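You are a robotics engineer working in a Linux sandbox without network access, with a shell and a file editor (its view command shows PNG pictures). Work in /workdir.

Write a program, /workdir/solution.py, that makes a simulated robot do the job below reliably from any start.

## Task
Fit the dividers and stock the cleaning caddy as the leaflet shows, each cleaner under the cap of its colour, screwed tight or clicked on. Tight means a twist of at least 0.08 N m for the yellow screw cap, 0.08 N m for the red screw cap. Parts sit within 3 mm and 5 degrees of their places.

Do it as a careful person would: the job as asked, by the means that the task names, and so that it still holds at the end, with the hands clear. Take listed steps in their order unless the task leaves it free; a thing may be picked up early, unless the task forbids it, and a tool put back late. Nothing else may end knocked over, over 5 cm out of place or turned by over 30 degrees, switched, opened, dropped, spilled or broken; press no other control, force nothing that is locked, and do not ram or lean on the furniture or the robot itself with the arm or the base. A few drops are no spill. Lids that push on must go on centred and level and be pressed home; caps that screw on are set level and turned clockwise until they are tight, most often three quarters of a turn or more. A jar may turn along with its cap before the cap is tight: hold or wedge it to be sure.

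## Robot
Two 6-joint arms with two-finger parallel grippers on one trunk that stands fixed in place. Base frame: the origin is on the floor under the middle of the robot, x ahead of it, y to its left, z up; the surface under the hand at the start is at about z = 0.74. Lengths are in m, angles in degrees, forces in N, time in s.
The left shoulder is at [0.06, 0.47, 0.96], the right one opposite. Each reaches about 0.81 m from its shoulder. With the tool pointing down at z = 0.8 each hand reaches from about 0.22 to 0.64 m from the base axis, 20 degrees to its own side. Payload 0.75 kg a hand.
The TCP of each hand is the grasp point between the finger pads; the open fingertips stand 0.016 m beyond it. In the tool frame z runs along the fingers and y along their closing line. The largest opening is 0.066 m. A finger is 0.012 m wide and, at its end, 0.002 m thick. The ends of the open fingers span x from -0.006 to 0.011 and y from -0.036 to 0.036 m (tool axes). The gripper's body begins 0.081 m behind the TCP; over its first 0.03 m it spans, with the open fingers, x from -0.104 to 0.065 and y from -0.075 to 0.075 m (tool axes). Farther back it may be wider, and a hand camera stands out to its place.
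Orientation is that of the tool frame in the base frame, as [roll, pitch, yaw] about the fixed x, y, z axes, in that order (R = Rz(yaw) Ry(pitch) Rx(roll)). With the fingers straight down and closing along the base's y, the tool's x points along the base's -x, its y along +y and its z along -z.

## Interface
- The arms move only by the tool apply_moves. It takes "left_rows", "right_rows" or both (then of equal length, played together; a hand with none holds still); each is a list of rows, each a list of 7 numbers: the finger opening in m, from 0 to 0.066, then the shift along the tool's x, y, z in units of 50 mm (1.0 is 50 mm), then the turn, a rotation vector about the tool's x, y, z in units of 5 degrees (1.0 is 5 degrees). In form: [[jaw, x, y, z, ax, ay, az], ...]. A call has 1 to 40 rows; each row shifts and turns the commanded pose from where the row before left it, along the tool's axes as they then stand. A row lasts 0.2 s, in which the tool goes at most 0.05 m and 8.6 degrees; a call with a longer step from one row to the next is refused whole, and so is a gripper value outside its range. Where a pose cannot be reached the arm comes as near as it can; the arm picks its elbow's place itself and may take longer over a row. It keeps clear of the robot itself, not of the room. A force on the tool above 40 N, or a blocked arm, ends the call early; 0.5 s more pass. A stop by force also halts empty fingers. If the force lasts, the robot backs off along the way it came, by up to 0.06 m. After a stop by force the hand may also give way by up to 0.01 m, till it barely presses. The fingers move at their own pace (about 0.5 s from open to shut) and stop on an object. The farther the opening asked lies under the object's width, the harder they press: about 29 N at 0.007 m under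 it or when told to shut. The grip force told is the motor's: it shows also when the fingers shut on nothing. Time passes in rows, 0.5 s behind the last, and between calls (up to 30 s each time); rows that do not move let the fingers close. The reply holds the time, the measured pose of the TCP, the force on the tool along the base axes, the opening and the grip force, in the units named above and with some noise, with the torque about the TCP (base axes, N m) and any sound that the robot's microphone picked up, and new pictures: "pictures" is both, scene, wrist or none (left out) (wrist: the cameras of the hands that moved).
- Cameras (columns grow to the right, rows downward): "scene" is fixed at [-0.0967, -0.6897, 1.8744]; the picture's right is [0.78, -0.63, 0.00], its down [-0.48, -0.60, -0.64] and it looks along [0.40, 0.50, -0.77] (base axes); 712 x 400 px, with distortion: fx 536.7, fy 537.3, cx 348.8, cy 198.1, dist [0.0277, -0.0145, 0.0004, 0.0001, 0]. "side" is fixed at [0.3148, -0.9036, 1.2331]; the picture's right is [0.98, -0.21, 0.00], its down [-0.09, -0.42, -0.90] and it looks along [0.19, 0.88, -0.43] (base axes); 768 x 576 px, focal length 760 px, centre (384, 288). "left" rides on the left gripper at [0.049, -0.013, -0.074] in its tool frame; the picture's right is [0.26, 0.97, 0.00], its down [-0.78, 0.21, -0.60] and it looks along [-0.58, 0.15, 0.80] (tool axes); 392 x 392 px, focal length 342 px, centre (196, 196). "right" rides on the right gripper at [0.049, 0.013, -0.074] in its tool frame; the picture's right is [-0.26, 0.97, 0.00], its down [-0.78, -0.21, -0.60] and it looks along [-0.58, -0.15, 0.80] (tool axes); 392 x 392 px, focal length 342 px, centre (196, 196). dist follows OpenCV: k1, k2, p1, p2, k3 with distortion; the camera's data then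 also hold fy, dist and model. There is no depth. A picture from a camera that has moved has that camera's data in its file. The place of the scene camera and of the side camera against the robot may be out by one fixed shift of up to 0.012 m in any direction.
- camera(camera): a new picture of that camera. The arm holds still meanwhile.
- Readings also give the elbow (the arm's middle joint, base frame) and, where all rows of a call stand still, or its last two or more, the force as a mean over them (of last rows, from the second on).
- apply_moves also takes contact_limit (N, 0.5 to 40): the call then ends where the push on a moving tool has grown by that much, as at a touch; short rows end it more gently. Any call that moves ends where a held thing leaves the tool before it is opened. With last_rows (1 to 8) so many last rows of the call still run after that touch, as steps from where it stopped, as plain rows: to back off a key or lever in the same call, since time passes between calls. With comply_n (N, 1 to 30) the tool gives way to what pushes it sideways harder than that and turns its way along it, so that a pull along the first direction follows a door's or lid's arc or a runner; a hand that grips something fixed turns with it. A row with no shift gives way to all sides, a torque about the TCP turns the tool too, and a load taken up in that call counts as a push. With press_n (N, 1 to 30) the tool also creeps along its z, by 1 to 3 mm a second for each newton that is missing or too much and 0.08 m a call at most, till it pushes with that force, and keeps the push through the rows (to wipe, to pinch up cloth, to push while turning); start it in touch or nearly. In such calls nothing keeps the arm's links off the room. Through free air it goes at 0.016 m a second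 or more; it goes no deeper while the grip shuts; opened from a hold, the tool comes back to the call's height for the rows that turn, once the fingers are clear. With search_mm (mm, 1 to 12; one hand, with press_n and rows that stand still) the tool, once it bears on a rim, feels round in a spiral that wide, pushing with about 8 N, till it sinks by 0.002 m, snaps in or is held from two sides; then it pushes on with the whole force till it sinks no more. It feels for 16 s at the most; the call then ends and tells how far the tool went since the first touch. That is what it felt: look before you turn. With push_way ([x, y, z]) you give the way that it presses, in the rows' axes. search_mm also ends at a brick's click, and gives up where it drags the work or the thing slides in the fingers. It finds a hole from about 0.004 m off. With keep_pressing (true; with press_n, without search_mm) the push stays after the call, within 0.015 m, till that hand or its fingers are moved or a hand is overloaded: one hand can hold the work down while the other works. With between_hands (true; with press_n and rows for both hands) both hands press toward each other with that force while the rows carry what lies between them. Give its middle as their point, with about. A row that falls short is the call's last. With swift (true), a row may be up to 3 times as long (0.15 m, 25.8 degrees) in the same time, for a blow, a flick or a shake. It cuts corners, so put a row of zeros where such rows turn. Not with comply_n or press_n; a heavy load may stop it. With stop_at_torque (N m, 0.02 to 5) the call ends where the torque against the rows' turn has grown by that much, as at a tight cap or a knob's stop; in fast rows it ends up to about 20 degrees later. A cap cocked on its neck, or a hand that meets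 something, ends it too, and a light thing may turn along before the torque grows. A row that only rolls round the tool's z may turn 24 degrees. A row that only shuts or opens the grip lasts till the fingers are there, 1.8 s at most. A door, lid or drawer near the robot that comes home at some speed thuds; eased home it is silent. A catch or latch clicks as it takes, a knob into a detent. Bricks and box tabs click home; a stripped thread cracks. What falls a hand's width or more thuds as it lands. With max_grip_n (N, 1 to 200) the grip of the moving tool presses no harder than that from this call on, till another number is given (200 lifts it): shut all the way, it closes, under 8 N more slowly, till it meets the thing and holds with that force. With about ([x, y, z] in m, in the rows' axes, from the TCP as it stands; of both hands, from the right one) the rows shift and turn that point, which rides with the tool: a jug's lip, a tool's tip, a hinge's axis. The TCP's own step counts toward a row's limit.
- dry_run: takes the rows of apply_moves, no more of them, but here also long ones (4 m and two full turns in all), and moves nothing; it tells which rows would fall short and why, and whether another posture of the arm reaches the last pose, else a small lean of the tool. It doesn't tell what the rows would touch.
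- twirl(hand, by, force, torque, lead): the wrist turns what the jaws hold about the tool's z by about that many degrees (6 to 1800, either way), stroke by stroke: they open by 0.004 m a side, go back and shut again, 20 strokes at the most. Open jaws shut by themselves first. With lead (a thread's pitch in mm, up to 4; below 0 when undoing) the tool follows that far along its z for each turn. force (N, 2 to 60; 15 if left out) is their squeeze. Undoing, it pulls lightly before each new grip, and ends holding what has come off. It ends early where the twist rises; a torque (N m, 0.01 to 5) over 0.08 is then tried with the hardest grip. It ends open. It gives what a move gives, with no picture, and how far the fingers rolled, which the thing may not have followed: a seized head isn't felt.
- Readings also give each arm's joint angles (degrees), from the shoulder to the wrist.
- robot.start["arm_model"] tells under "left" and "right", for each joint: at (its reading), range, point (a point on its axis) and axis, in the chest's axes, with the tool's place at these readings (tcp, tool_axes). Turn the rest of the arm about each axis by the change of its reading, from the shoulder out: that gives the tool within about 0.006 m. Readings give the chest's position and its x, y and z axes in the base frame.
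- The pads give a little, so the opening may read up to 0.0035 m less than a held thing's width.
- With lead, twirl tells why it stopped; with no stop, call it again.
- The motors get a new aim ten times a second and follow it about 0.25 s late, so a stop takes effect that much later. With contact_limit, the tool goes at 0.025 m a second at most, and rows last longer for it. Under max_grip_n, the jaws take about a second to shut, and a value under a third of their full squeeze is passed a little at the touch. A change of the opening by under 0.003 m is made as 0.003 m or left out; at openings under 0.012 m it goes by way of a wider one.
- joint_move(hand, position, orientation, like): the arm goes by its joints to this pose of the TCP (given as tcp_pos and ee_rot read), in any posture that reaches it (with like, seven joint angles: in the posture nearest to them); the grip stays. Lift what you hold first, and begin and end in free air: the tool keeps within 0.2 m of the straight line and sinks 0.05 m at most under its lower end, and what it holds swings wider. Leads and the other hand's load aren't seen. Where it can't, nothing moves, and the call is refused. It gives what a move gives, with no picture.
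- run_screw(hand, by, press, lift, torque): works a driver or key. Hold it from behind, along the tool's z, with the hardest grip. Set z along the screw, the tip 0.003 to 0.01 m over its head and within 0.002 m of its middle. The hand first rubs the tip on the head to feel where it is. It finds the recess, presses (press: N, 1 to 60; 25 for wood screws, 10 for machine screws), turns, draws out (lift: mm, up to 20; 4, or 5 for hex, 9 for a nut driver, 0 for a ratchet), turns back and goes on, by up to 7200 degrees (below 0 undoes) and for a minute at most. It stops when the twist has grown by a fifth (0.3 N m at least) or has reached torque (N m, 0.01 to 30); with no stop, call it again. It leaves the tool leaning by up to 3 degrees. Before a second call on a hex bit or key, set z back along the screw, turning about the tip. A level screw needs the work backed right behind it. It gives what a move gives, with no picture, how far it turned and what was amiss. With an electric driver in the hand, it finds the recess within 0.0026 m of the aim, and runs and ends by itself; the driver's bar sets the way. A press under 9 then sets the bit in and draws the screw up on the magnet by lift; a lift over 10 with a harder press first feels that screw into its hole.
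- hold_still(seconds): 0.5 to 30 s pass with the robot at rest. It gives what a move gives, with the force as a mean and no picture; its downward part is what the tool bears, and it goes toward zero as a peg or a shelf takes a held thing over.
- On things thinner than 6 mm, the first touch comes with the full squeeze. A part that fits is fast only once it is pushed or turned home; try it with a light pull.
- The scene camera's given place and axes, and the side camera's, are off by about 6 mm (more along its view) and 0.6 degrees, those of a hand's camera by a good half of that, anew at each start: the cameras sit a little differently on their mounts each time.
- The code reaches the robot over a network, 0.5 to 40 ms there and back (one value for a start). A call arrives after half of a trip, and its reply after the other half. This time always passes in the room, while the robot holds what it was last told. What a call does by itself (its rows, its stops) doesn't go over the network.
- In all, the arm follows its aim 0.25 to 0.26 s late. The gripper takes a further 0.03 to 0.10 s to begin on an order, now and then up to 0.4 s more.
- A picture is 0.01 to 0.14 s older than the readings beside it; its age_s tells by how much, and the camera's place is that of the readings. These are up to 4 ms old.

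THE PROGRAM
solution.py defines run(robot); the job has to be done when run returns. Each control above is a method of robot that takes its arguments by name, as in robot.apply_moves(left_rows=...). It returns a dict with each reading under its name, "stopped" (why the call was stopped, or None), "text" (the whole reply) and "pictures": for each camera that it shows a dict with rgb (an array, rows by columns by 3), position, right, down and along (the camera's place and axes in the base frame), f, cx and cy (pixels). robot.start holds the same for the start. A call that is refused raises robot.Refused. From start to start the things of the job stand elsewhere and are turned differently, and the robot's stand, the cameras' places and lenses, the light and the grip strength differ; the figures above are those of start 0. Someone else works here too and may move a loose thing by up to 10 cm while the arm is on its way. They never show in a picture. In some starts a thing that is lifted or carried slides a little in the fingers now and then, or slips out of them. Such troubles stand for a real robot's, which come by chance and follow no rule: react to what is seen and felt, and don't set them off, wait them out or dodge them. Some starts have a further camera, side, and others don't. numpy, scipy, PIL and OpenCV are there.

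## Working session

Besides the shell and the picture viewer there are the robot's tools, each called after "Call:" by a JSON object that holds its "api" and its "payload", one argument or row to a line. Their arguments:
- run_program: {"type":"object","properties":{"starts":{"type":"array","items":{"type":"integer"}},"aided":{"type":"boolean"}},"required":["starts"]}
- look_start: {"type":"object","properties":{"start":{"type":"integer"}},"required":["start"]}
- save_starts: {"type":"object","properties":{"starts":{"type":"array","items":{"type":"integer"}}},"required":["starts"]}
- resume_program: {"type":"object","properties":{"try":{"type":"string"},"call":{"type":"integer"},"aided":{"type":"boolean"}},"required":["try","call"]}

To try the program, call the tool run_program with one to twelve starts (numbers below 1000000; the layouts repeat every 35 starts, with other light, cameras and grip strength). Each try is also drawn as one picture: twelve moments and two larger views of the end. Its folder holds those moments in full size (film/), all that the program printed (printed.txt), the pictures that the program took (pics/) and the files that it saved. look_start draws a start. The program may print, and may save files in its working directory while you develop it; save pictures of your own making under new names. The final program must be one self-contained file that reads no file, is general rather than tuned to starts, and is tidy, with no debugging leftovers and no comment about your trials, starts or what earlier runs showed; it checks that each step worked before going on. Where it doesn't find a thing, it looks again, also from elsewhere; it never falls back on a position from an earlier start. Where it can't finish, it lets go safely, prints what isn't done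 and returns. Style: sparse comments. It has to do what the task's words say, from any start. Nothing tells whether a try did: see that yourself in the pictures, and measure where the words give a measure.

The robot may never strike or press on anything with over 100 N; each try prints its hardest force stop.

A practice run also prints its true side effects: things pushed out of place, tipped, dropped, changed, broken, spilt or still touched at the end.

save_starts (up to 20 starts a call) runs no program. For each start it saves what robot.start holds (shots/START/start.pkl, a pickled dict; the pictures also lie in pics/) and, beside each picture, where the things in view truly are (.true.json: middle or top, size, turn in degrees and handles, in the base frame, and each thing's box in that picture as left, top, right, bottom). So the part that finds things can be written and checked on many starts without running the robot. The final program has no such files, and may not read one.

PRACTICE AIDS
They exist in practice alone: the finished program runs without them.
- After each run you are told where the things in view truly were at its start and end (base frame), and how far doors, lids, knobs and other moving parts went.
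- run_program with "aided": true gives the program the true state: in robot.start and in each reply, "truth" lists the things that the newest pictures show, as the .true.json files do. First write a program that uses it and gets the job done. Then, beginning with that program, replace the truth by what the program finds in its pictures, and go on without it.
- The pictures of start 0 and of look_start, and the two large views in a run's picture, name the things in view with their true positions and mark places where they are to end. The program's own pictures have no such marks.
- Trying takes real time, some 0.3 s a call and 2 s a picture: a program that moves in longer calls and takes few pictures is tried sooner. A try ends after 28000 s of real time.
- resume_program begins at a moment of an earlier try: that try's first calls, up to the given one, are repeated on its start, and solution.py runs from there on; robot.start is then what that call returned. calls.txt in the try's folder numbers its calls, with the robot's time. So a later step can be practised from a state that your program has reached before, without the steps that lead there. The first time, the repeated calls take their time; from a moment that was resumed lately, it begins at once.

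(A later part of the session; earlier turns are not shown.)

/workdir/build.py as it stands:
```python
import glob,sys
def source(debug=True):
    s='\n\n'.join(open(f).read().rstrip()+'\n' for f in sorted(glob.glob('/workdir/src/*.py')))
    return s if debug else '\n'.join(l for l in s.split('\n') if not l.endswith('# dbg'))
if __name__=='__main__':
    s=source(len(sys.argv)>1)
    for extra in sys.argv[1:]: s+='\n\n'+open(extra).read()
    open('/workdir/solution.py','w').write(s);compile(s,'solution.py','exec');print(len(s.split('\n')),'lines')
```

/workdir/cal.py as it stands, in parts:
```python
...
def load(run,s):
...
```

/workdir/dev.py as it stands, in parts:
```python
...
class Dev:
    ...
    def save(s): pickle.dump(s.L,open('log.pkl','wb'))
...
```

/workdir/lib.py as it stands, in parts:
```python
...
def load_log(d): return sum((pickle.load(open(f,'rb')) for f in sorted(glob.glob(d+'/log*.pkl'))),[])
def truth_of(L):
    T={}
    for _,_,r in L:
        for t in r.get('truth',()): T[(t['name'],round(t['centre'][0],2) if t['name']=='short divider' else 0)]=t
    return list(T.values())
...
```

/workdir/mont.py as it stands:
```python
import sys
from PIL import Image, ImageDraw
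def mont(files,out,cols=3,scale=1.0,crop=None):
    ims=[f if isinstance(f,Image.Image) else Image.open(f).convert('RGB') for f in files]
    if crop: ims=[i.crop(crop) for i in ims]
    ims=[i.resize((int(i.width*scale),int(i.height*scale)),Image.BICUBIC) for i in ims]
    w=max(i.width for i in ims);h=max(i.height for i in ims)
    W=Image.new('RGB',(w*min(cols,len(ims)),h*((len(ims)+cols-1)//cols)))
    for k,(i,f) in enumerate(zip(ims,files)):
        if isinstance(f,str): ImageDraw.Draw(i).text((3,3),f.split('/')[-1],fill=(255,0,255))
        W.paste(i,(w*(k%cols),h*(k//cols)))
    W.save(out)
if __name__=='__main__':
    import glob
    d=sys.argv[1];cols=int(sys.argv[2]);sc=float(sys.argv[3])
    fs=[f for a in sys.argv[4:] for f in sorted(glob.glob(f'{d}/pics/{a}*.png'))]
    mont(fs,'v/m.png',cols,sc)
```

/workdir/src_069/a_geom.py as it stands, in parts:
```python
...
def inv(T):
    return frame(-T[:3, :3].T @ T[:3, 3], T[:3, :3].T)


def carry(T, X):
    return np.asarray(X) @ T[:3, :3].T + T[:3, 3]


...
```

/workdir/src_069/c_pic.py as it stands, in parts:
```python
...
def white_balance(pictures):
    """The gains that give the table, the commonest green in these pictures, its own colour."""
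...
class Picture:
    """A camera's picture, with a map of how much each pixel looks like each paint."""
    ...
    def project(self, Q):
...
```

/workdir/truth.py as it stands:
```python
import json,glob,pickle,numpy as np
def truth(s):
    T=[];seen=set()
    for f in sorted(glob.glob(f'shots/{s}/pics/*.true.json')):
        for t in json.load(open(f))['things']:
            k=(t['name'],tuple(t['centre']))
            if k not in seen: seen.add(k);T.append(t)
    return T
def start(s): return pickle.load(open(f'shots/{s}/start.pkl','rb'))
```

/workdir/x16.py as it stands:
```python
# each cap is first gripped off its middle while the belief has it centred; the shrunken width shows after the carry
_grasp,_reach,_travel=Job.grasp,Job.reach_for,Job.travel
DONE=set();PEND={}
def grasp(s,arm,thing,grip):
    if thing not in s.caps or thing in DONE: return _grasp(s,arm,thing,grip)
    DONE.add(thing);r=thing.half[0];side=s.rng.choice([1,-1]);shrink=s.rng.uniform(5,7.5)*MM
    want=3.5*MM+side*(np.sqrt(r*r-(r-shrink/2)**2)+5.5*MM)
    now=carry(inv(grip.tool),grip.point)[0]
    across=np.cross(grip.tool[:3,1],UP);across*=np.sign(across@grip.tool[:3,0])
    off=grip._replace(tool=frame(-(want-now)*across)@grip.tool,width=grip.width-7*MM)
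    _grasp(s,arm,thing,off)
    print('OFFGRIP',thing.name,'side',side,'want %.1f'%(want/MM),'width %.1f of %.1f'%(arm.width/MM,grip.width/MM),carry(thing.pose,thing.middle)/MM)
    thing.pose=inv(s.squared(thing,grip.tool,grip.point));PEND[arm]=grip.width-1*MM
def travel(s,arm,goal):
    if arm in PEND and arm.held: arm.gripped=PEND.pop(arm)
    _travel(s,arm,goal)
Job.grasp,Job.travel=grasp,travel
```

```bash
cd /workdir && cp final_069.py solution.py; grep "sees" runs/071_start4133/full.txt | sed -n 1,24p | cut -c1-230; ls runs/071_start4133/pics | grep png | head -20 | tr '\n' ' '; python3 mont.py runs/071_start4133 3 1.15 $(ls runs/071_start4133/pics | grep left.png | sed -n 1,6p | cut -d_ -f1); cat src/c_pic.py
```

```text
   [12] left sees short_divi:0.73 short_divi:0.65 long_divid:0.82
   [12] right sees 
   [12] left sees red_cap:0.88 green_cap:0.94 purple_cap:1.00 blue_cap:0.94 short_divi:0.85 long_divid:0.95
   [12] right sees red_bottle:0.91 blue_can:0.68 orange_can:0.73 green_shak:0.85 purple_sha:0.94
   [12] left sees purple_cap:0.92 blue_cap:1.00 green_cap:0.60 short_divi:0.76 long_divid:0.88
   [12] right sees caddy:0.82 long_divid:0.83 blue_can:0.47
   [12] left sees red_cap:0.92 green_cap:0.90 blue_cap:1.00 caddy:0.73 short_divi:0.83 short_divi:0.83 long_divid:0.89
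   [12] right sees purple_cap:0.93 caddy:0.93 purple_sha:1.00
   [12] left sees short_divi:0.73 short_divi:0.68 long_divid:0.85
   [12] right sees 
   [12] left sees red_cap:0.92 green_cap:0.94 purple_cap:1.00 blue_cap:0.94 short_divi:0.85 long_divid:0.95
   [12] right sees red_bottle:0.92 blue_can:0.72 orange_can:0.72 green_shak:0.82 purple_sha:0.97
   [12] left sees purple_cap:0.92 blue_cap:0.97 short_divi:0.76 long_divid:0.88 green_cap:0.57
   [12] right sees caddy:0.85 long_divid:0.83 blue_can:0.47
   [12] left sees red_cap:0.89 green_cap:0.90 blue_cap:1.00 caddy:0.71 short_divi:0.83 short_divi:0.83 long_divid:0.89
   [12] right sees purple_cap:0.93 caddy:0.92 purple_sha:1.00
   [14] right sees red_bottle:0.80 caddy:1.00 blue_can:0.67 orange_can:0.81 purple_sha:0.93 green_shak:0.81
   [16] left sees purple_cap:0.76 green_cap:0.87 blue_cap:0.95 red_cap:0.75 caddy:0.77 short_divi:0.71 short_divi:0.65 long_divid:0.80
   [18] left sees red_cap:0.96 purple_cap:1.00 green_cap:0.94 blue_cap:0.97 short_divi:0.88 long_divid:0.94 caddy:0.51
   [20] left sees purple_cap:0.89 blue_cap:1.00 green_cap:0.86 caddy:0.77 short_divi:0.81 long_divid:0.70
   [22] left sees red_cap:0.81 green_cap:0.95 blue_cap:1.00 caddy:0.70 short_divi:0.85 short_divi:0.82 long_divid:0.89
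   [24] left sees red_cap:0.91 green_cap:0.83 purple_cap:0.62 blue_cap:0.79 caddy:0.83 blue_can:0.71 purple_sha:1.00 short_divi:0.89 short_divi:0.79 long_divid:0.85
   [26] left sees purple_cap:0.91 blue_cap:0.97 green_cap:0.89 caddy:0.87 short_divi:0.84 long_divid:0.76
   [28] left sees red_cap:0.88 green_cap:0.92 blue_cap:0.95 caddy:0.70 short_divi:0.80 short_divi:1.00 long_divid:0.77
000_left.png 000_right.png 000_scene.png 000_side.png 002_left.png 003_right.png 005_left.png 006_right.png 009_left.png 010_right.png 012_left.png 013_right.png 016_right.png 018_left.png 021_left.png 023_left.png 025_left.png 028_left.png 030_left.png 032_left.png # the range of hue in degrees, and the saturation from which a paint counts
HUES = {"red": (-11, 15, 0.33), "orange": (14, 40, 0.38), "yellow": (36, 68, 0.36), "green": (72, 145, 0.3),
        "teal": (167, 197, 0.34), "blue": (196, 236, 0.28), "purple": (243, 301, 0.26)}
TABLE_TINT = (-0.19, -0.06)  # the logarithms of its red and its blue over its green
OPPONENT = np.array([[0.23, 0.23, 0.23], [0.707, -0.707, 0.0], [0.408, 0.408, -0.816]], np.float32)


def white_balance(pictures):
    """The gains that give the table, the commonest green in these pictures, its own colour."""
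    smooth = [cv2.GaussianBlur(data["rgb"].astype(np.float32), (0, 0), 1.5) for data in pictures]
    pixels = np.vstack([img[::3, ::3].reshape(-1, 3) for img in smooth])
    pixels = pixels[(pixels.max(1) < 235) & (pixels.min(1) > 45)]
    tints = np.log(pixels[:, ::2] / pixels[:, 1:2])
    tints = tints[np.abs(tints.mean(1) + 0.135) < 0.065]
    counts, reds, blues = np.histogram2d(*tints.T, bins=60, range=[(-0.45, 0.15), (-0.3, 0.3)])
    red, blue = np.unravel_index(cv2.GaussianBlur(counts, (0, 0), 1.5).argmax(), counts.shape)
    return np.exp(np.clip([TABLE_TINT[0] - reds[red], 0, TABLE_TINT[1] - blues[blue]], -0.15, 0.15)).astype(np.float32)


def camera_pose(data):
    u, _, v = np.linalg.svd(np.c_[data["right"], data["down"], data["along"]])
    return frame(data["position"], u @ v)


class Picture:
    """A camera's picture, with a map of how much each pixel looks like each paint."""

    def __init__(self, data, gains):
        self.rgb = data["rgb"]
        self.size = np.array(self.rgb.shape[1::-1])
        self.focal = np.array([data["f"], data.get("fy", data["f"])])
        self.middle = np.array([data["cx"], data["cy"]]) - 0.5
        self.dist = np.asarray(data.get("dist", np.zeros(5)), float)
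        self.given = camera_pose(data)
        raw = cv2.GaussianBlur(self.rgb.astype(np.float32), (0, 0), 0.7)
        glare = ramp(raw.min(2), 190, 235)
        self.colour, img = raw @ OPPONENT.T, raw * (gains + glare[..., None] * (1 - gains))
        hue, sat, val = cv2.split(cv2.cvtColor(img / 255, cv2.COLOR_RGB2HSV))
        self.paint = {}
        for name, (low, high, least) in HUES.items():
            off, width = wrap(hue - (low + high) / 2, 360), (high - low) / 2
            if name == "orange":  # where red is clipped, orange drifts toward yellow
                off = np.where(off > 0, off * ramp(raw[..., 0], 262, 238), off)
            self.paint[name] = (ramp(np.abs(off), width + 3.5, width - 3.5) * ramp(sat, least - 0.1, least + 0.1)
                                * ramp(sat * val, 0.03, 0.09))
        sheen = 0.48 * ramp(np.abs(hue - 184), 16, 9) * ramp(sat, 0.12, 0.24) * ramp(val, 0.2, 0.3)
        self.paint["teal"] = np.maximum(self.paint["teal"], sheen)
        warmth = img[..., 0] / (img[..., 1] + 1)
        self.paint["white"] = ramp(warmth, 0.8, 1.0) * ramp(sat, 0.3, 0.2) * ramp(val, 0.12, 0.3)
        self.paint["metal"] = self.paint["white"] * 0.6
        self.paint["none"] = glare
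        self.paint["dark"] = ramp(val, 0.55, 0.15) * ramp(sat * val, 0.16, 0.08)

    def project(self, Q):
        xy = Q[:, :2] / Q[:, 2:]
        if self.dist.any():
            k1, k2, p1, p2, k3 = self.dist
            x, y = xy.T
            r = np.minimum(x * x + y * y, 1.5)
            s = 1 + r * (k1 + r * (k2 + r * k3))
            xy = np.c_[x * s + 2 * p1 * x * y + p2 * (r + 2 * x * x), y * s + p1 * (r + 2 * y * y) + 2 * p2 * x * y]
        return xy * self.focal + self.middle

    def flow(self, Q, centre):
        """How the points' pixels move with a shift of their thing and a turn about its centre."""
        shift = np.zeros((len(Q), 2, 3))
        shift[:, 0, 0], shift[:, 1, 1], shift[:, :, 2] = 1, 1, -Q[:, :2] / Q[:, 2:]
        shift *= self.focal[:, None] / Q[:, 2, None, None]
        return np.concatenate([shift, np.cross((Q - centre)[:, None], shift)], axis=2)

    def rays(self, uv):
        xy = (np.asarray(uv, float).reshape(-1, 2) - self.middle) / self.focal
        if self.dist.any():
            xy = cv2.undistortPoints(xy[:, None], np.eye(3), self.dist)[:, 0]
        d = np.c_[xy, np.ones(len(xy))]
        return d / np.linalg.norm(d, axis=1, keepdims=True)

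    def inside(self, uv, margin=3):
        return ((uv > margin) & (uv < self.size - 1 - margin)).all(-1)


def sample(img, uv):
    shape = uv.shape[:-1]
    flat = uv.reshape(-1, uv.shape[-2], 2).astype(np.float32)
    out = cv2.remap(img, flat, None, cv2.INTER_LINEAR, borderMode=cv2.BORDER_REPLICATE)
    return out.reshape(shape + img.shape[2:])


def cast(pieces, rays):
    """The nearest piece along each camera ray (-1 for none); pieces are (name, solid, pose in the camera)."""
    depth, which = np.full(len(rays), np.inf), np.full(len(rays), -1)
    last = None
    for k, (_, solid, T) in enumerate(pieces):
        if T is not last:
            origin, local, last = inv(T)[:3, 3], rays @ T[:3, :3], T
        t = solid.hit(origin, local)
        closer = t < depth
        depth[closer], which[closer] = t[closer], k
    return which, depth


class Outline:
    """Points on the visible borders of one thing, as a camera should see them."""

    def __init__(self, pic, thing, T, others):
        pieces = [(thing.name, solid, T) for solid in thing.solids] + others
        rims = [self.rim(pic, solid, T, k) for k, solid in enumerate(thing.solids) if solid.traced]
        rim = np.vstack(rims)
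        self.X, self.normal, self.owner = rim[:, :3], rim[:, 3:5], rim[:, 5].astype(int)
        self.follow(pic, T)
        self.keep(pic.inside(self.uv))
        # from above, a label's edge passes for the foot
        if thing.label[0] and abs(T[:3, 2] @ T[:3, 3]) > 0.92 * norm(T[:3, 3]):
            self.keep(self.X[:, 2] > thing.label[0] - thing.label[1])
        if not len(self.uv):
            return
        paints = np.array([p[1].paint for p in pieces] + ["none"])
        own = np.arange(len(pieces) + 1) < len(thing.solids)
        probes = pic.rays(self.uv + np.array([-0.7, 0.7, 3.0, -3.0])[:, None, None] * self.normal)
        distance = np.linalg.norm(self.Q, axis=1)
        which, depth = cast(pieces, np.vstack([probes, self.Q / distance[:, None]]))
        which, depth = which.reshape(5, -1), depth.reshape(5, -1)
        which[(paints[which] == "dark") & (depth > distance + 0.012)] = -1
        within, beside, beyond, deeper = which[:4]
        self.inner, self.outer = paints[self.owner], paints[beside]
        self.keep(own[within] & (paints[within] == self.inner) & (self.outer != self.inner) & (self.outer != "dark")
                  & (distance < depth[4] + 1.5 * MM) & (paints[beyond] == self.outer)
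                  & ((paints[deeper] != "dark") | (self.inner == "dark")))

    @staticmethod
    def rim(pic, solid, T, owner):
        Q = carry(T, solid.verts)
        if Q[:, 2].min() < 0.008:
            return np.zeros((0, 6))
        uv = pic.project(Q)
        a = cv2.convexHull(uv.astype(np.float32), returnPoints=False)[:, 0]
        b = np.roll(a, -1)
        side = uv[b] - uv[a]
        length = np.linalg.norm(side, axis=1) + 1e-9
        ends = np.cumsum(length)
        s = np.arange(2, min(ends[-1], 6000), 4)
        e = np.searchsorted(ends, s)
        f = 1 - (ends[e] - s) / length[e]
        f = (f / Q[b[e], 2] / (f / Q[b[e], 2] + (1 - f) / Q[a[e], 2]))[:, None]
        normal = side[e, ::-1] * [1, -1] / length[e, None]
        normal *= np.sign(((uv[a[e]] - uv.mean(0)) * normal).sum(1))[:, None]
        return np.c_[solid.verts[a[e]] * (1 - f) + solid.verts[b[e]] * f, normal, np.full(len(s), owner)]

    def keep(self, mask):
        for key, value in list(vars(self).items()):
            setattr(self, key, value[mask])

    def follow(self, pic, T):
        self.Q = carry(T, self.X)
        self.uv = pic.project(self.Q)
        self.flow = pic.flow(self.Q, T[:3, 3])

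    def contrast(self, pic, inside, outside, rows=slice(None)):
        """How well the paints at these pairs of places suit the borders; one row for each point."""
        total = np.zeros(inside.shape[:2], np.float32)
        for names, sign in ((self.inner[rows], 1), (self.outer[rows], -1)):
            for name in set(names):
                at = names == name
                step = sign * (sample(pic.paint[name], inside[at]) - sample(pic.paint[name], outside[at]))
                faint = name in ("white", "metal") and sign < 0
                total[at] += 0.6 * np.abs(step) if name == "none" else 0.3 * step if faint else step
        return np.clip(total, 0, 1) * pic.inside(inside, 0) * pic.inside(outside, 0)

    def align(self, pic, S):
        """A rough change of pose, drawn from the covariance S, that lays the outline on the paint."""
        rows = slice(None, None, 1 + len(self.uv) // 90)
        flow, uv, normal = self.flow[rows], self.uv[rows, None], self.normal[rows, None]
        rng, root = np.random.default_rng(0), np.linalg.cholesky(S)
        mean, scatter = np.zeros(6), 1.4 * np.eye(6)
        for _ in range(5):
            draws = mean + np.vstack([np.zeros(6), rng.normal(size=(500, 6))]) @ scatter.T
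            moved = (flow @ root @ draws.T).transpose(0, 2, 1)
            reach = np.clip(0.5 * moved.std(1).mean(), 2, 8)
            at = uv + moved
            score = sum(self.contrast(pic, at - d * normal, at + d * normal, rows).mean(0) for d in (reach, reach / 2))
            best = draws[np.argsort(0.006 * (draws ** 2).sum(1) - score)[:25]]
            mean = best.mean(0)
            scatter = np.linalg.cholesky(np.cov(best.T) + 0.12 * scatter @ scatter.T)
        return root @ best[:5].mean(0)

    def search(self, pic, reach):
        """The two likeliest borders on each normal: their offsets in pixels and their weights."""
        line = self.uv[:, None] + np.arange(-reach - 3, reach + 4)[:, None] * self.normal[:, None]
        along = self.normal[:, None, ::-1] * [1, -1]
        colour = sum(sample(pic.colour, line + k * along) for k in (-1.2, 0, 1.2)) / 3
        slope = np.linalg.norm(colour[:, 3:-1] - colour[:, 1:-3], axis=2) / 2
        n = line.shape[1]
        step = sum(self.contrast(pic, line[:, 3 - k:n - 3 - k], line[:, 3 + k:n - 3 + k]) for k in (2, 3)) / 2
        left, mid, right = slope[:, :-2], slope[:, 1:-1], slope[:, 2:]
        score = ((mid >= left) & (mid > right)) * ramp(step, 0.05, 0.6) * mid / (mid + 4) * ramp(mid, 1.0, 2.5)
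        offset = np.arange(-reach, reach + 1) + 0.5 * (left - right) / np.minimum(left - 2 * mid + right, -1e-6)
        best = np.argsort(-score, axis=1)[:, :2]
        return np.take_along_axis(offset, best, 1), np.take_along_axis(score, best, 1)


Fit = namedtuple("Fit", "step information share points")


def trace(pic, thing, start, S, others, within=None):
    """Fit a thing's outline from the pose start, known to the covariance S; within limits its shift in pixels."""
    outline = Outline(pic, thing, start, others)
    if len(outline.uv) < 14:
        return None
    T, search = start, S
    if within:
        flow = outline.flow.mean(0)
        search = S - S @ flow.T @ np.linalg.solve(flow @ S @ flow.T + within ** 2 * np.eye(2), flow @ S)
    if np.einsum("nij,jk,nik->n", outline.flow, search, outline.flow).mean() > 2.5 ** 2:
        T = nudge(start, outline.align(pic, search))
        outline = Outline(pic, thing, T, others)
    # the seventh unknown is how far blur swells the outline
    prior = block_diag(np.linalg.inv(S), 1 / 0.35 ** 2)
    for reach, width in ((7, 3.0), (5, 1.6), (3, 0.9), (3, 0.7)):
        if width == 0.9 and norm(gap(start, T) * [1, 1, 1, 0.1, 0.1, 0.1]) > 2 * MM:
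            outline = Outline(pic, thing, T, others)
        n = len(outline.uv)
        if n < 14:
            return None
        offsets, scores = outline.search(pic, reach)
        J = np.c_[np.einsum("ni,nij->nj", outline.normal, outline.flow), np.ones(n)]
        so_far, step = np.r_[gap(start, T), 0], np.zeros(7)
        variance = (0.5 * width) ** 2 * max(1, n / 30)
        for _ in range(4):
            miss = offsets - (J @ step)[:, None]
            weights = scores / (1 + (miss / width) ** 2) ** 2
            pick = np.arange(n), weights.argmax(1)
            H = J.T @ (J * weights[pick][:, None]) / variance
            step = np.linalg.solve(H + prior, J.T @ (weights * offsets)[pick] / variance - prior @ so_far)
        T = nudge(T, step[:6])
        outline.follow(pic, T)
    good = ((np.abs(miss) < 1.1) & (scores > 0.08)).any(1)
    plain = (outline.inner != "metal") & (np.abs(outline.X[:, 2] - thing.label[0]) >= thing.label[1])
    information = H[:6, :6] - np.outer(H[:6, 6], H[6, :6]) / (H[6, 6] + prior[6, 6])
    return Fit(gap(start, T), information, good.sum() / max((good | plain).sum(), 0.4 * n), n)
```

View /workdir/v/m.png

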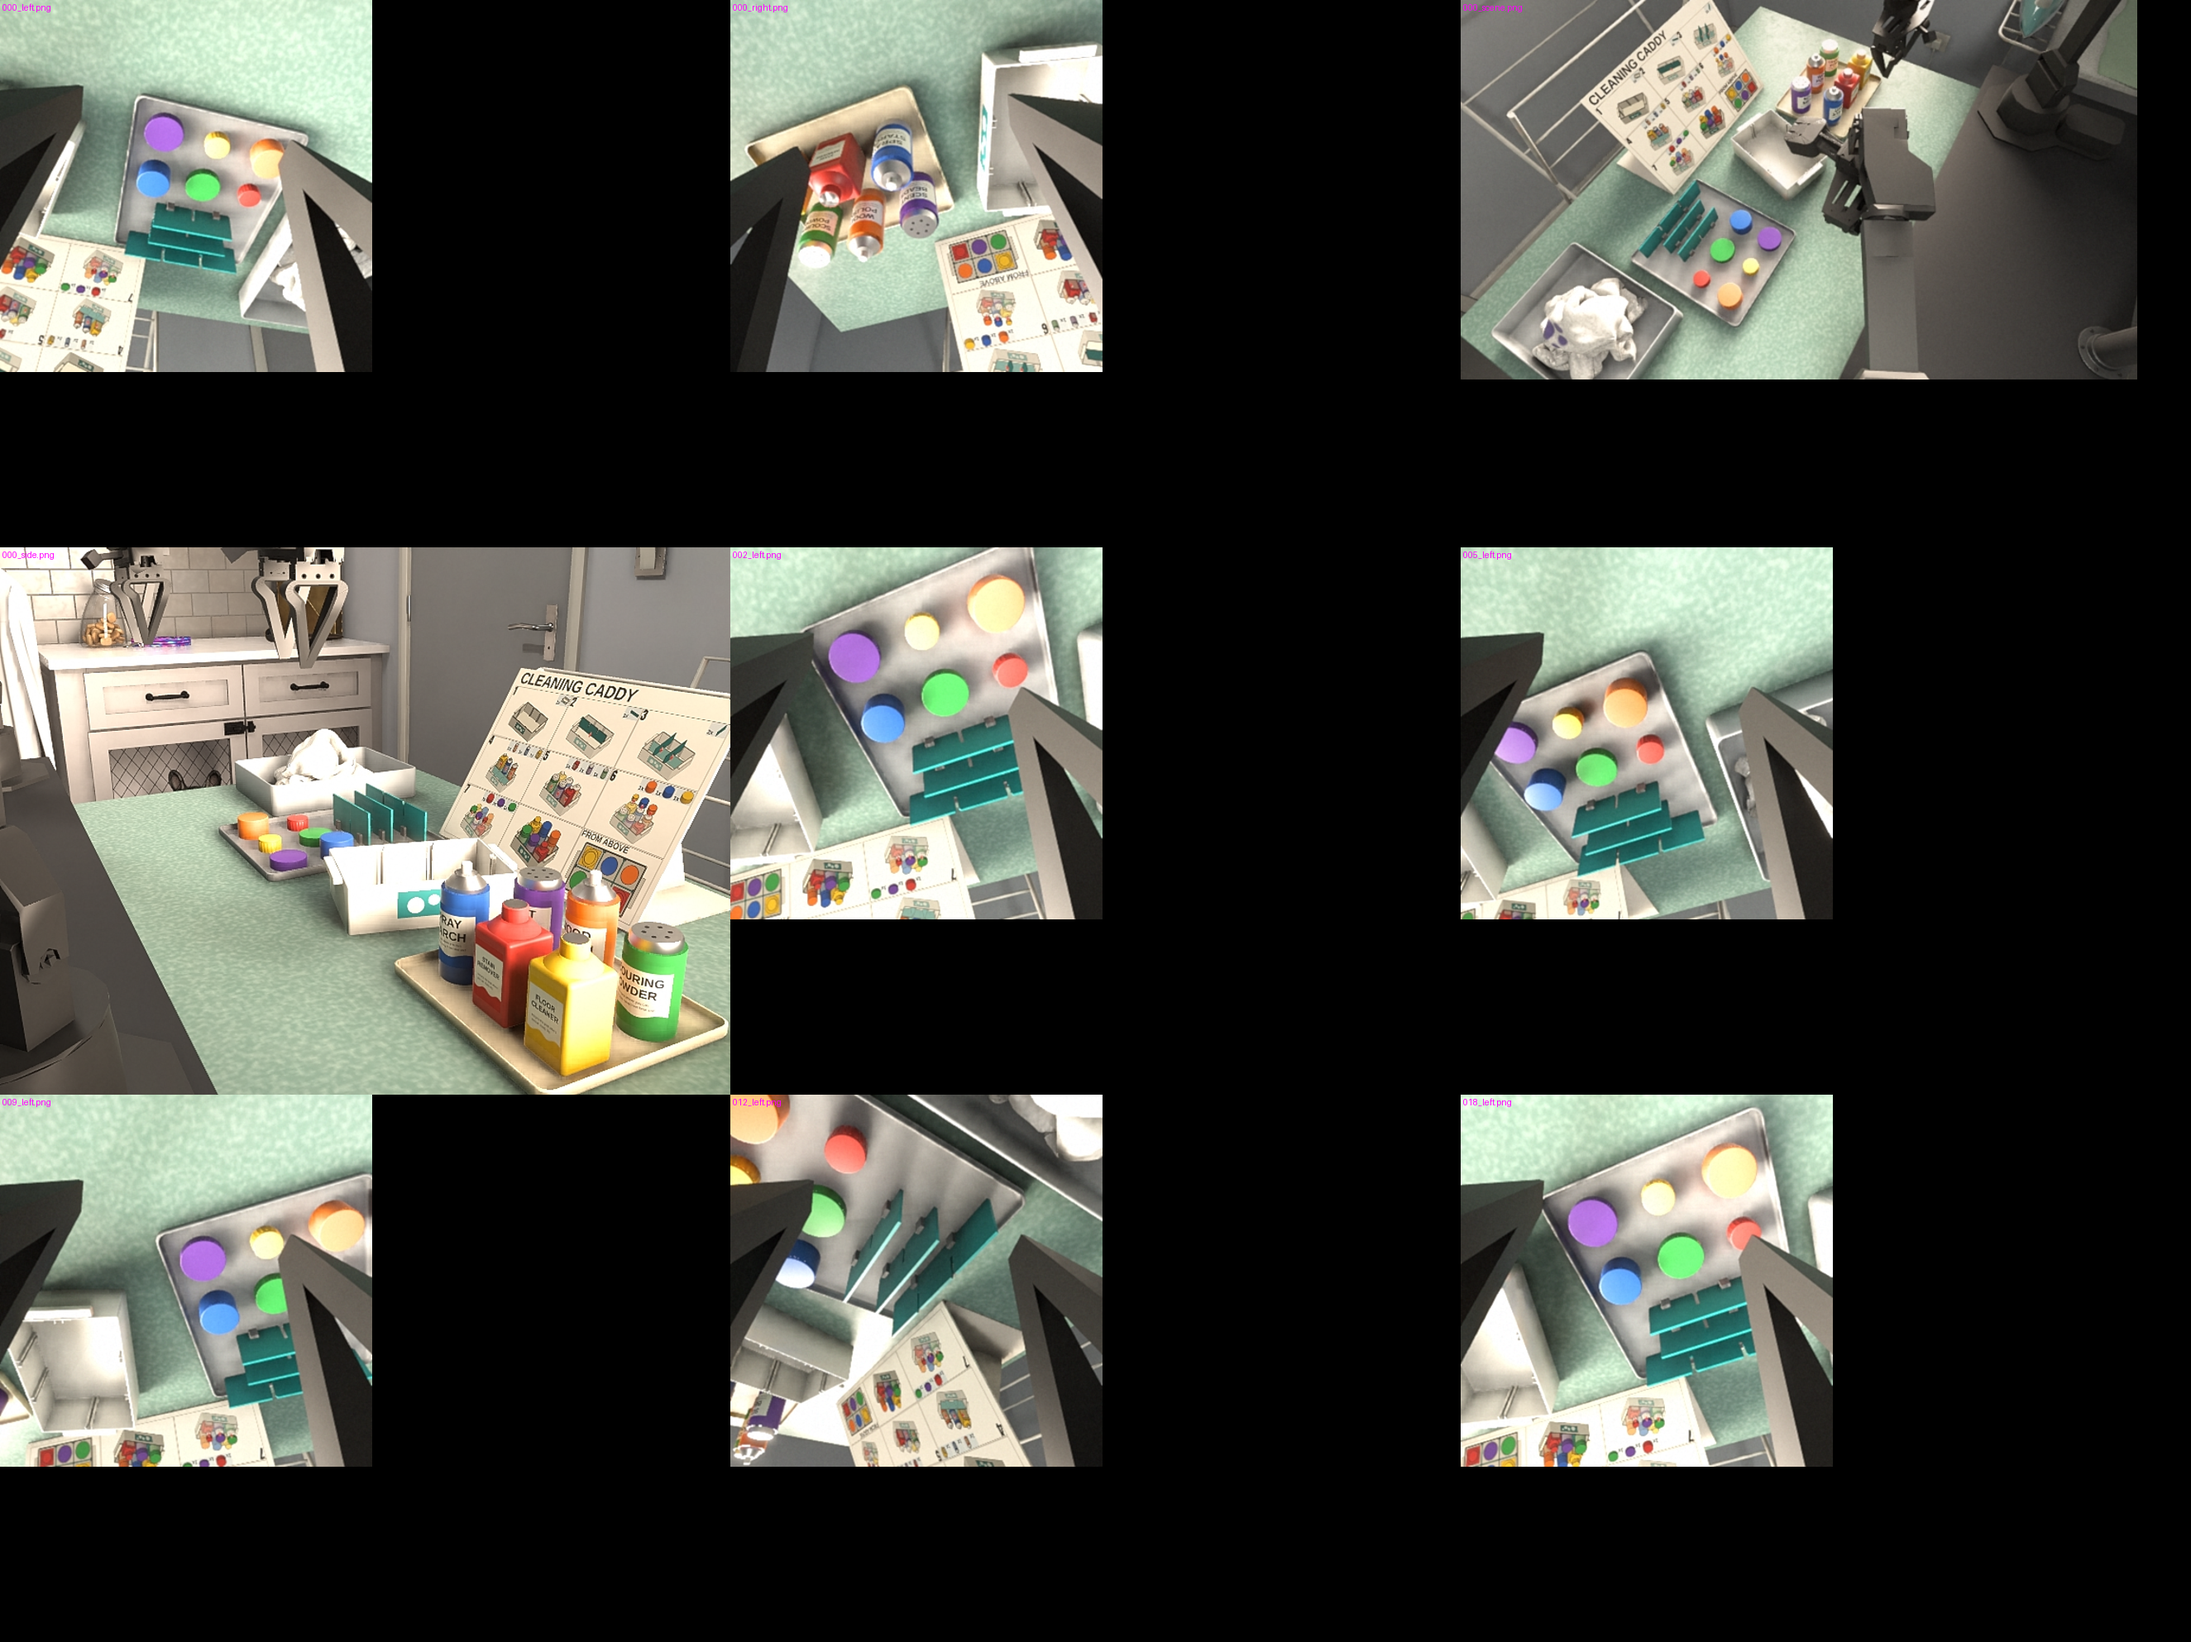

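```bash
cd /workdir && cat t67.py; sed -n 1,60p lib.py; cat > t70.py <<'E'
import pickle,glob,sys
import build
exec(build.source())
d='runs/071_start4133'
L=sum([pickle.load(open(f,'rb')) for f in sorted(glob.glob(d+'/log_*.pkl'))[:1]],[])
for cam in('left','right'):
    shots=[r['pictures'][cam] for n,kw,r in L if n=='camera' and kw.get('camera')==cam]
    g=white_balance(shots[:4]);print(cam,g)
    if cam=='left':
        for k,pts in((0,((202,88),(280,58),(295,128),(130,115),(226,153),(160,180))),(1,((113,185),(173,163))),(2,((205,155),(278,137)))):
            p=Picture(shots[k],g)
            for u,v in pts:
                c=p.rgb[v-3:v+4,u-3:u+4].reshape(-1,3).mean(0);h=cv2.cvtColor(np.float32([[c*g/255]]),cv2.COLOR_RGB2HSV)[0,0]
                print(k,(u,v),c.round(),h.round(2),{n:round(float(m[v,u]),2) for n,m in p.paint.items() if m[v,u]>0.02})
E
python3 t70.py
```

```text
# survey replay over all logs: where the caddy was found, with merit details
exec(open('lib.py').read())
import io,contextlib
from multiprocessing import Pool
_find=Job.find
def find(s,arm,pic,thing):
    global DEBUG
    DEBUG=thing is s.caddy
    out=io.StringIO()
    with contextlib.redirect_stdout(out): r=_find(s,arm,pic,thing)
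    if DEBUG and r:
        t=true_pose(s.T,thing);l=max(out.getvalue().strip().split('\n'),key=lambda l:float(l.split('merit')[1].split()[0]))
        s.notes.append('%s %s err %.0f/%.0f'%(arm.name[0],l[l.index('share'):-6],norm(thing.centre()-t['centre'])/MM,wrap(heading(thing.where())-t['yaw']*DEG,np.pi)/DEG))
    DEBUG=False
    return r
Job.find=find
def one(f):
    try:
        L=pickle.load(open(f,'rb'))
        if len(L)<13 or [x[0] for x in L[1:4]]!=['apply_moves','camera','camera'] or L[0][2]['t']>1: return
        job=Job(Replay(L));job.T=truth_of(L[:13]);job.notes=[]
        with contextlib.redirect_stdout(io.StringIO()): job.survey()
        t=true_pose(job.T,job.caddy)
        bad=[(th.name,th.pose is None or (th.centre()-true_pose(job.T,th)["centre"])/MM) for th in job.things if th.pose is None or true_pose(job.T,th) and norm(th.centre()-true_pose(job.T,th)['centre'])>0.02]
        return '%s %s lab %d yaw %.0f %s'%(f.split('/')[1],list(dict.fromkeys(job.notes)),job.label_known,wrap(heading(job.caddy.where())-t['yaw']*DEG)/DEG,bad)
    except Exception as e: return f+' '+repr(e)
fs={f.split('start')[1]:f for f in sorted(glob.glob('runs/*/log_0000.pkl'))}
fs=[f for f in fs.values() if not sys.argv[1:] or any(a in f for a in sys.argv[1:])]
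with Pool(2) as p:
    for r in p.imap(one,fs):
        if r: print(r,flush=True)
import glob,pickle,time,sys
import os
for _f in sorted(glob.glob('/workdir/'+os.environ.get('SRC','src')+'/*.py')): exec(compile(open(_f).read(),_f,'exec'))
import truth as TR
from PIL import Image
from mont import mont
np.set_printoptions(suppress=True,linewidth=200,formatter={'float':lambda x:'%6.2f'%x})
U=np.repeat([MM,DEG],3)
def tname(n):
    w=n.split()
    if n=='cleaning caddy': return 'caddy'
    if w[-1] in('cap','lid'): return w[0]+' cap'
    return n
def true_pose(things,thing):
    c=[t for t in things if thing.name.startswith(tname(t['name']))]
    if not c: return None
    t=min(c,key=lambda t:np.linalg.norm(np.array(t['centre'])-thing.centre()))
    return t
def errs(sc,things):
    for th in sc.known():
        t=true_pose(things,th)
        if t is None: continue
        per={'caddy':np.pi,'divider':np.pi,'bottle':np.pi/2}.get(th.kind)
        print('   %-16s'%th.name,(th.centre()-t['centre'])/MM,'%5.1f'%(wrap(heading(th.where())-t['yaw']*DEG,per)/DEG if per else 0),'sd',np.sqrt(np.diag(sc.belief.P)[th.slots])/U)
def overlay(sc,arm,pic,scale=1.5,things=None):
    im=cv2.resize(pic.rgb,None,fx=scale,fy=scale,interpolation=cv2.INTER_CUBIC);C=arm.camera.where()
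    arm.fingers.solids=finger_shapes(round(arm.width,4),True)
    for th in (things or sc.known())+[arm.fingers]:
        if th.pose is None: continue
        o=Outline(pic,th,inv(C)@th.where(),sc.pieces(C,th))
        if len(o.uv)==0: continue
        off,w=o.search(pic,3);good=((abs(off)<1.1)&(w>.08)).any(1)
        for uv,g in zip(o.uv,good): cv2.circle(im,tuple(int(x) for x in ((uv+.5)*scale-.5)*8),8,(255,0,255) if g else (0,255,255),-1,8,3)
    return Image.fromarray(im)
class Replay:
    Refused=KeyError
    def __init__(s,L): s.L=L;s.start=L[0][2];s.n=0
    def __getattr__(s,name):
        def f(**kw):
            s.n+=1;assert s.L[s.n][0]==name,(s.n,name,s.L[s.n][0]);return s.L[s.n][2]
        return f
def load_log(d): return sum((pickle.load(open(f,'rb')) for f in sorted(glob.glob(d+'/log*.pkl'))),[])
def truth_of(L):
    T={}
    for _,_,r in L:
        for t in r.get('truth',()): T[(t['name'],round(t['centre'][0],2) if t['name']=='short divider' else 0)]=t
    return list(T.values())
class _U(pickle.Unpickler):
    def persistent_load(s,n): return globals().get(n)
def load_ck(path): return _U(open('/workdir/runs/'+path,'rb')).load()
def load_at(run,n): return _U(open(f'/workdir/v/at_{run}_{n}.pkl','rb')).load()
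left [0.95122945 1.         1.0832871 ]
0 (202, 88) [254. 254. 216.] [9.718e+01 8.000e-02 1.000e+00] {'white': 0.88, 'metal': 0.53, 'none': 0.58}
0 (280, 58) [254. 252. 187.] [71.78  0.2   0.99] {'white': 0.79, 'metal': 0.47}
0 (295, 128) [255. 144. 127.] [3.7  0.43 0.95] {'red': 1.0}
0 (130, 115) [179. 116. 222.] [266.34   0.52   0.94] {'purple': 1.0}
0 (226, 153) [117. 254. 129.] [131.67   0.56   1.  ] {'green': 1.0}
0 (160, 180) [110. 178. 255.] [214.25   0.62   1.08] {'blue': 1.0}
1 (113, 185) [254. 255. 167.] [70.2   0.29  1.  ] {'yellow': 0.03, 'green': 0.1, 'white': 0.09, 'metal': 0.06}
1 (173, 163) [254. 208. 134.] [39.33  0.4   0.95] {'orange': 0.6, 'yellow': 0.66}
2 (205, 155) [125.  85. 156.] [264.16   0.5    0.66] {'purple': 1.0}
2 (278, 137) [164. 149. 123.] [42.13  0.15  0.61] {'white': 1.0, 'metal': 0.6}
right [0.95122945 1.         1.0725082 ]
```

```bash
cd /workdir && cat > t70.py <<'E'
exec(open('lib.py').read())
L=load_log('runs/071_start4133')
shots=[r['pictures']['left'] for n,kw,r in L if n=='camera' and kw.get('camera')=='left']
T=truth_of(L[:13]);ims=[]
for k,d in enumerate(shots[:20]):
    p=Picture(d,np.ones(3,np.float32))
    for name in('yellow screw cap','orange spray cap'):
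        c=[t['centre'] for t in T if t['name']==name][0]
        u,v=p.project(carry(inv(p.given),c)[None])[0].astype(int)
        ims.append(Image.fromarray(p.rgb).crop((u-55,v-55,u+55,v+55)).resize((165,165)))
W=Image.new('RGB',(165*8,165*5))
for k,im in enumerate(ims): W.paste(im,(165*(k%8),165*(k//8)))
W.save('v/m.png')
print(shots[0]['rgb'][58,250:312:4]);print(np.array(Image.open('runs/071_start4133/pics/002_left.png'))[58,250:312:8])
E
python3 t70.py
```

```text
[[252 209 154]
 [254 253 195]
 [255 255 205]
 [255 254 194]
 [253 254 191]
 [255 255 191]
 [255 254 192]
 [255 254 190]
 [254 250 185]
 [255 249 185]
 [253 247 180]
 [255 247 179]
 [255 244 173]
 [255 242 169]
 [255 234 162]
 [222 187 158]]
[[252 209 154]
 [255 255 205]
 [253 254 191]
 [255 254 192]
 [254 250 185]
 [253 247 180]
 [255 244 173]
 [255 234 162]]
```

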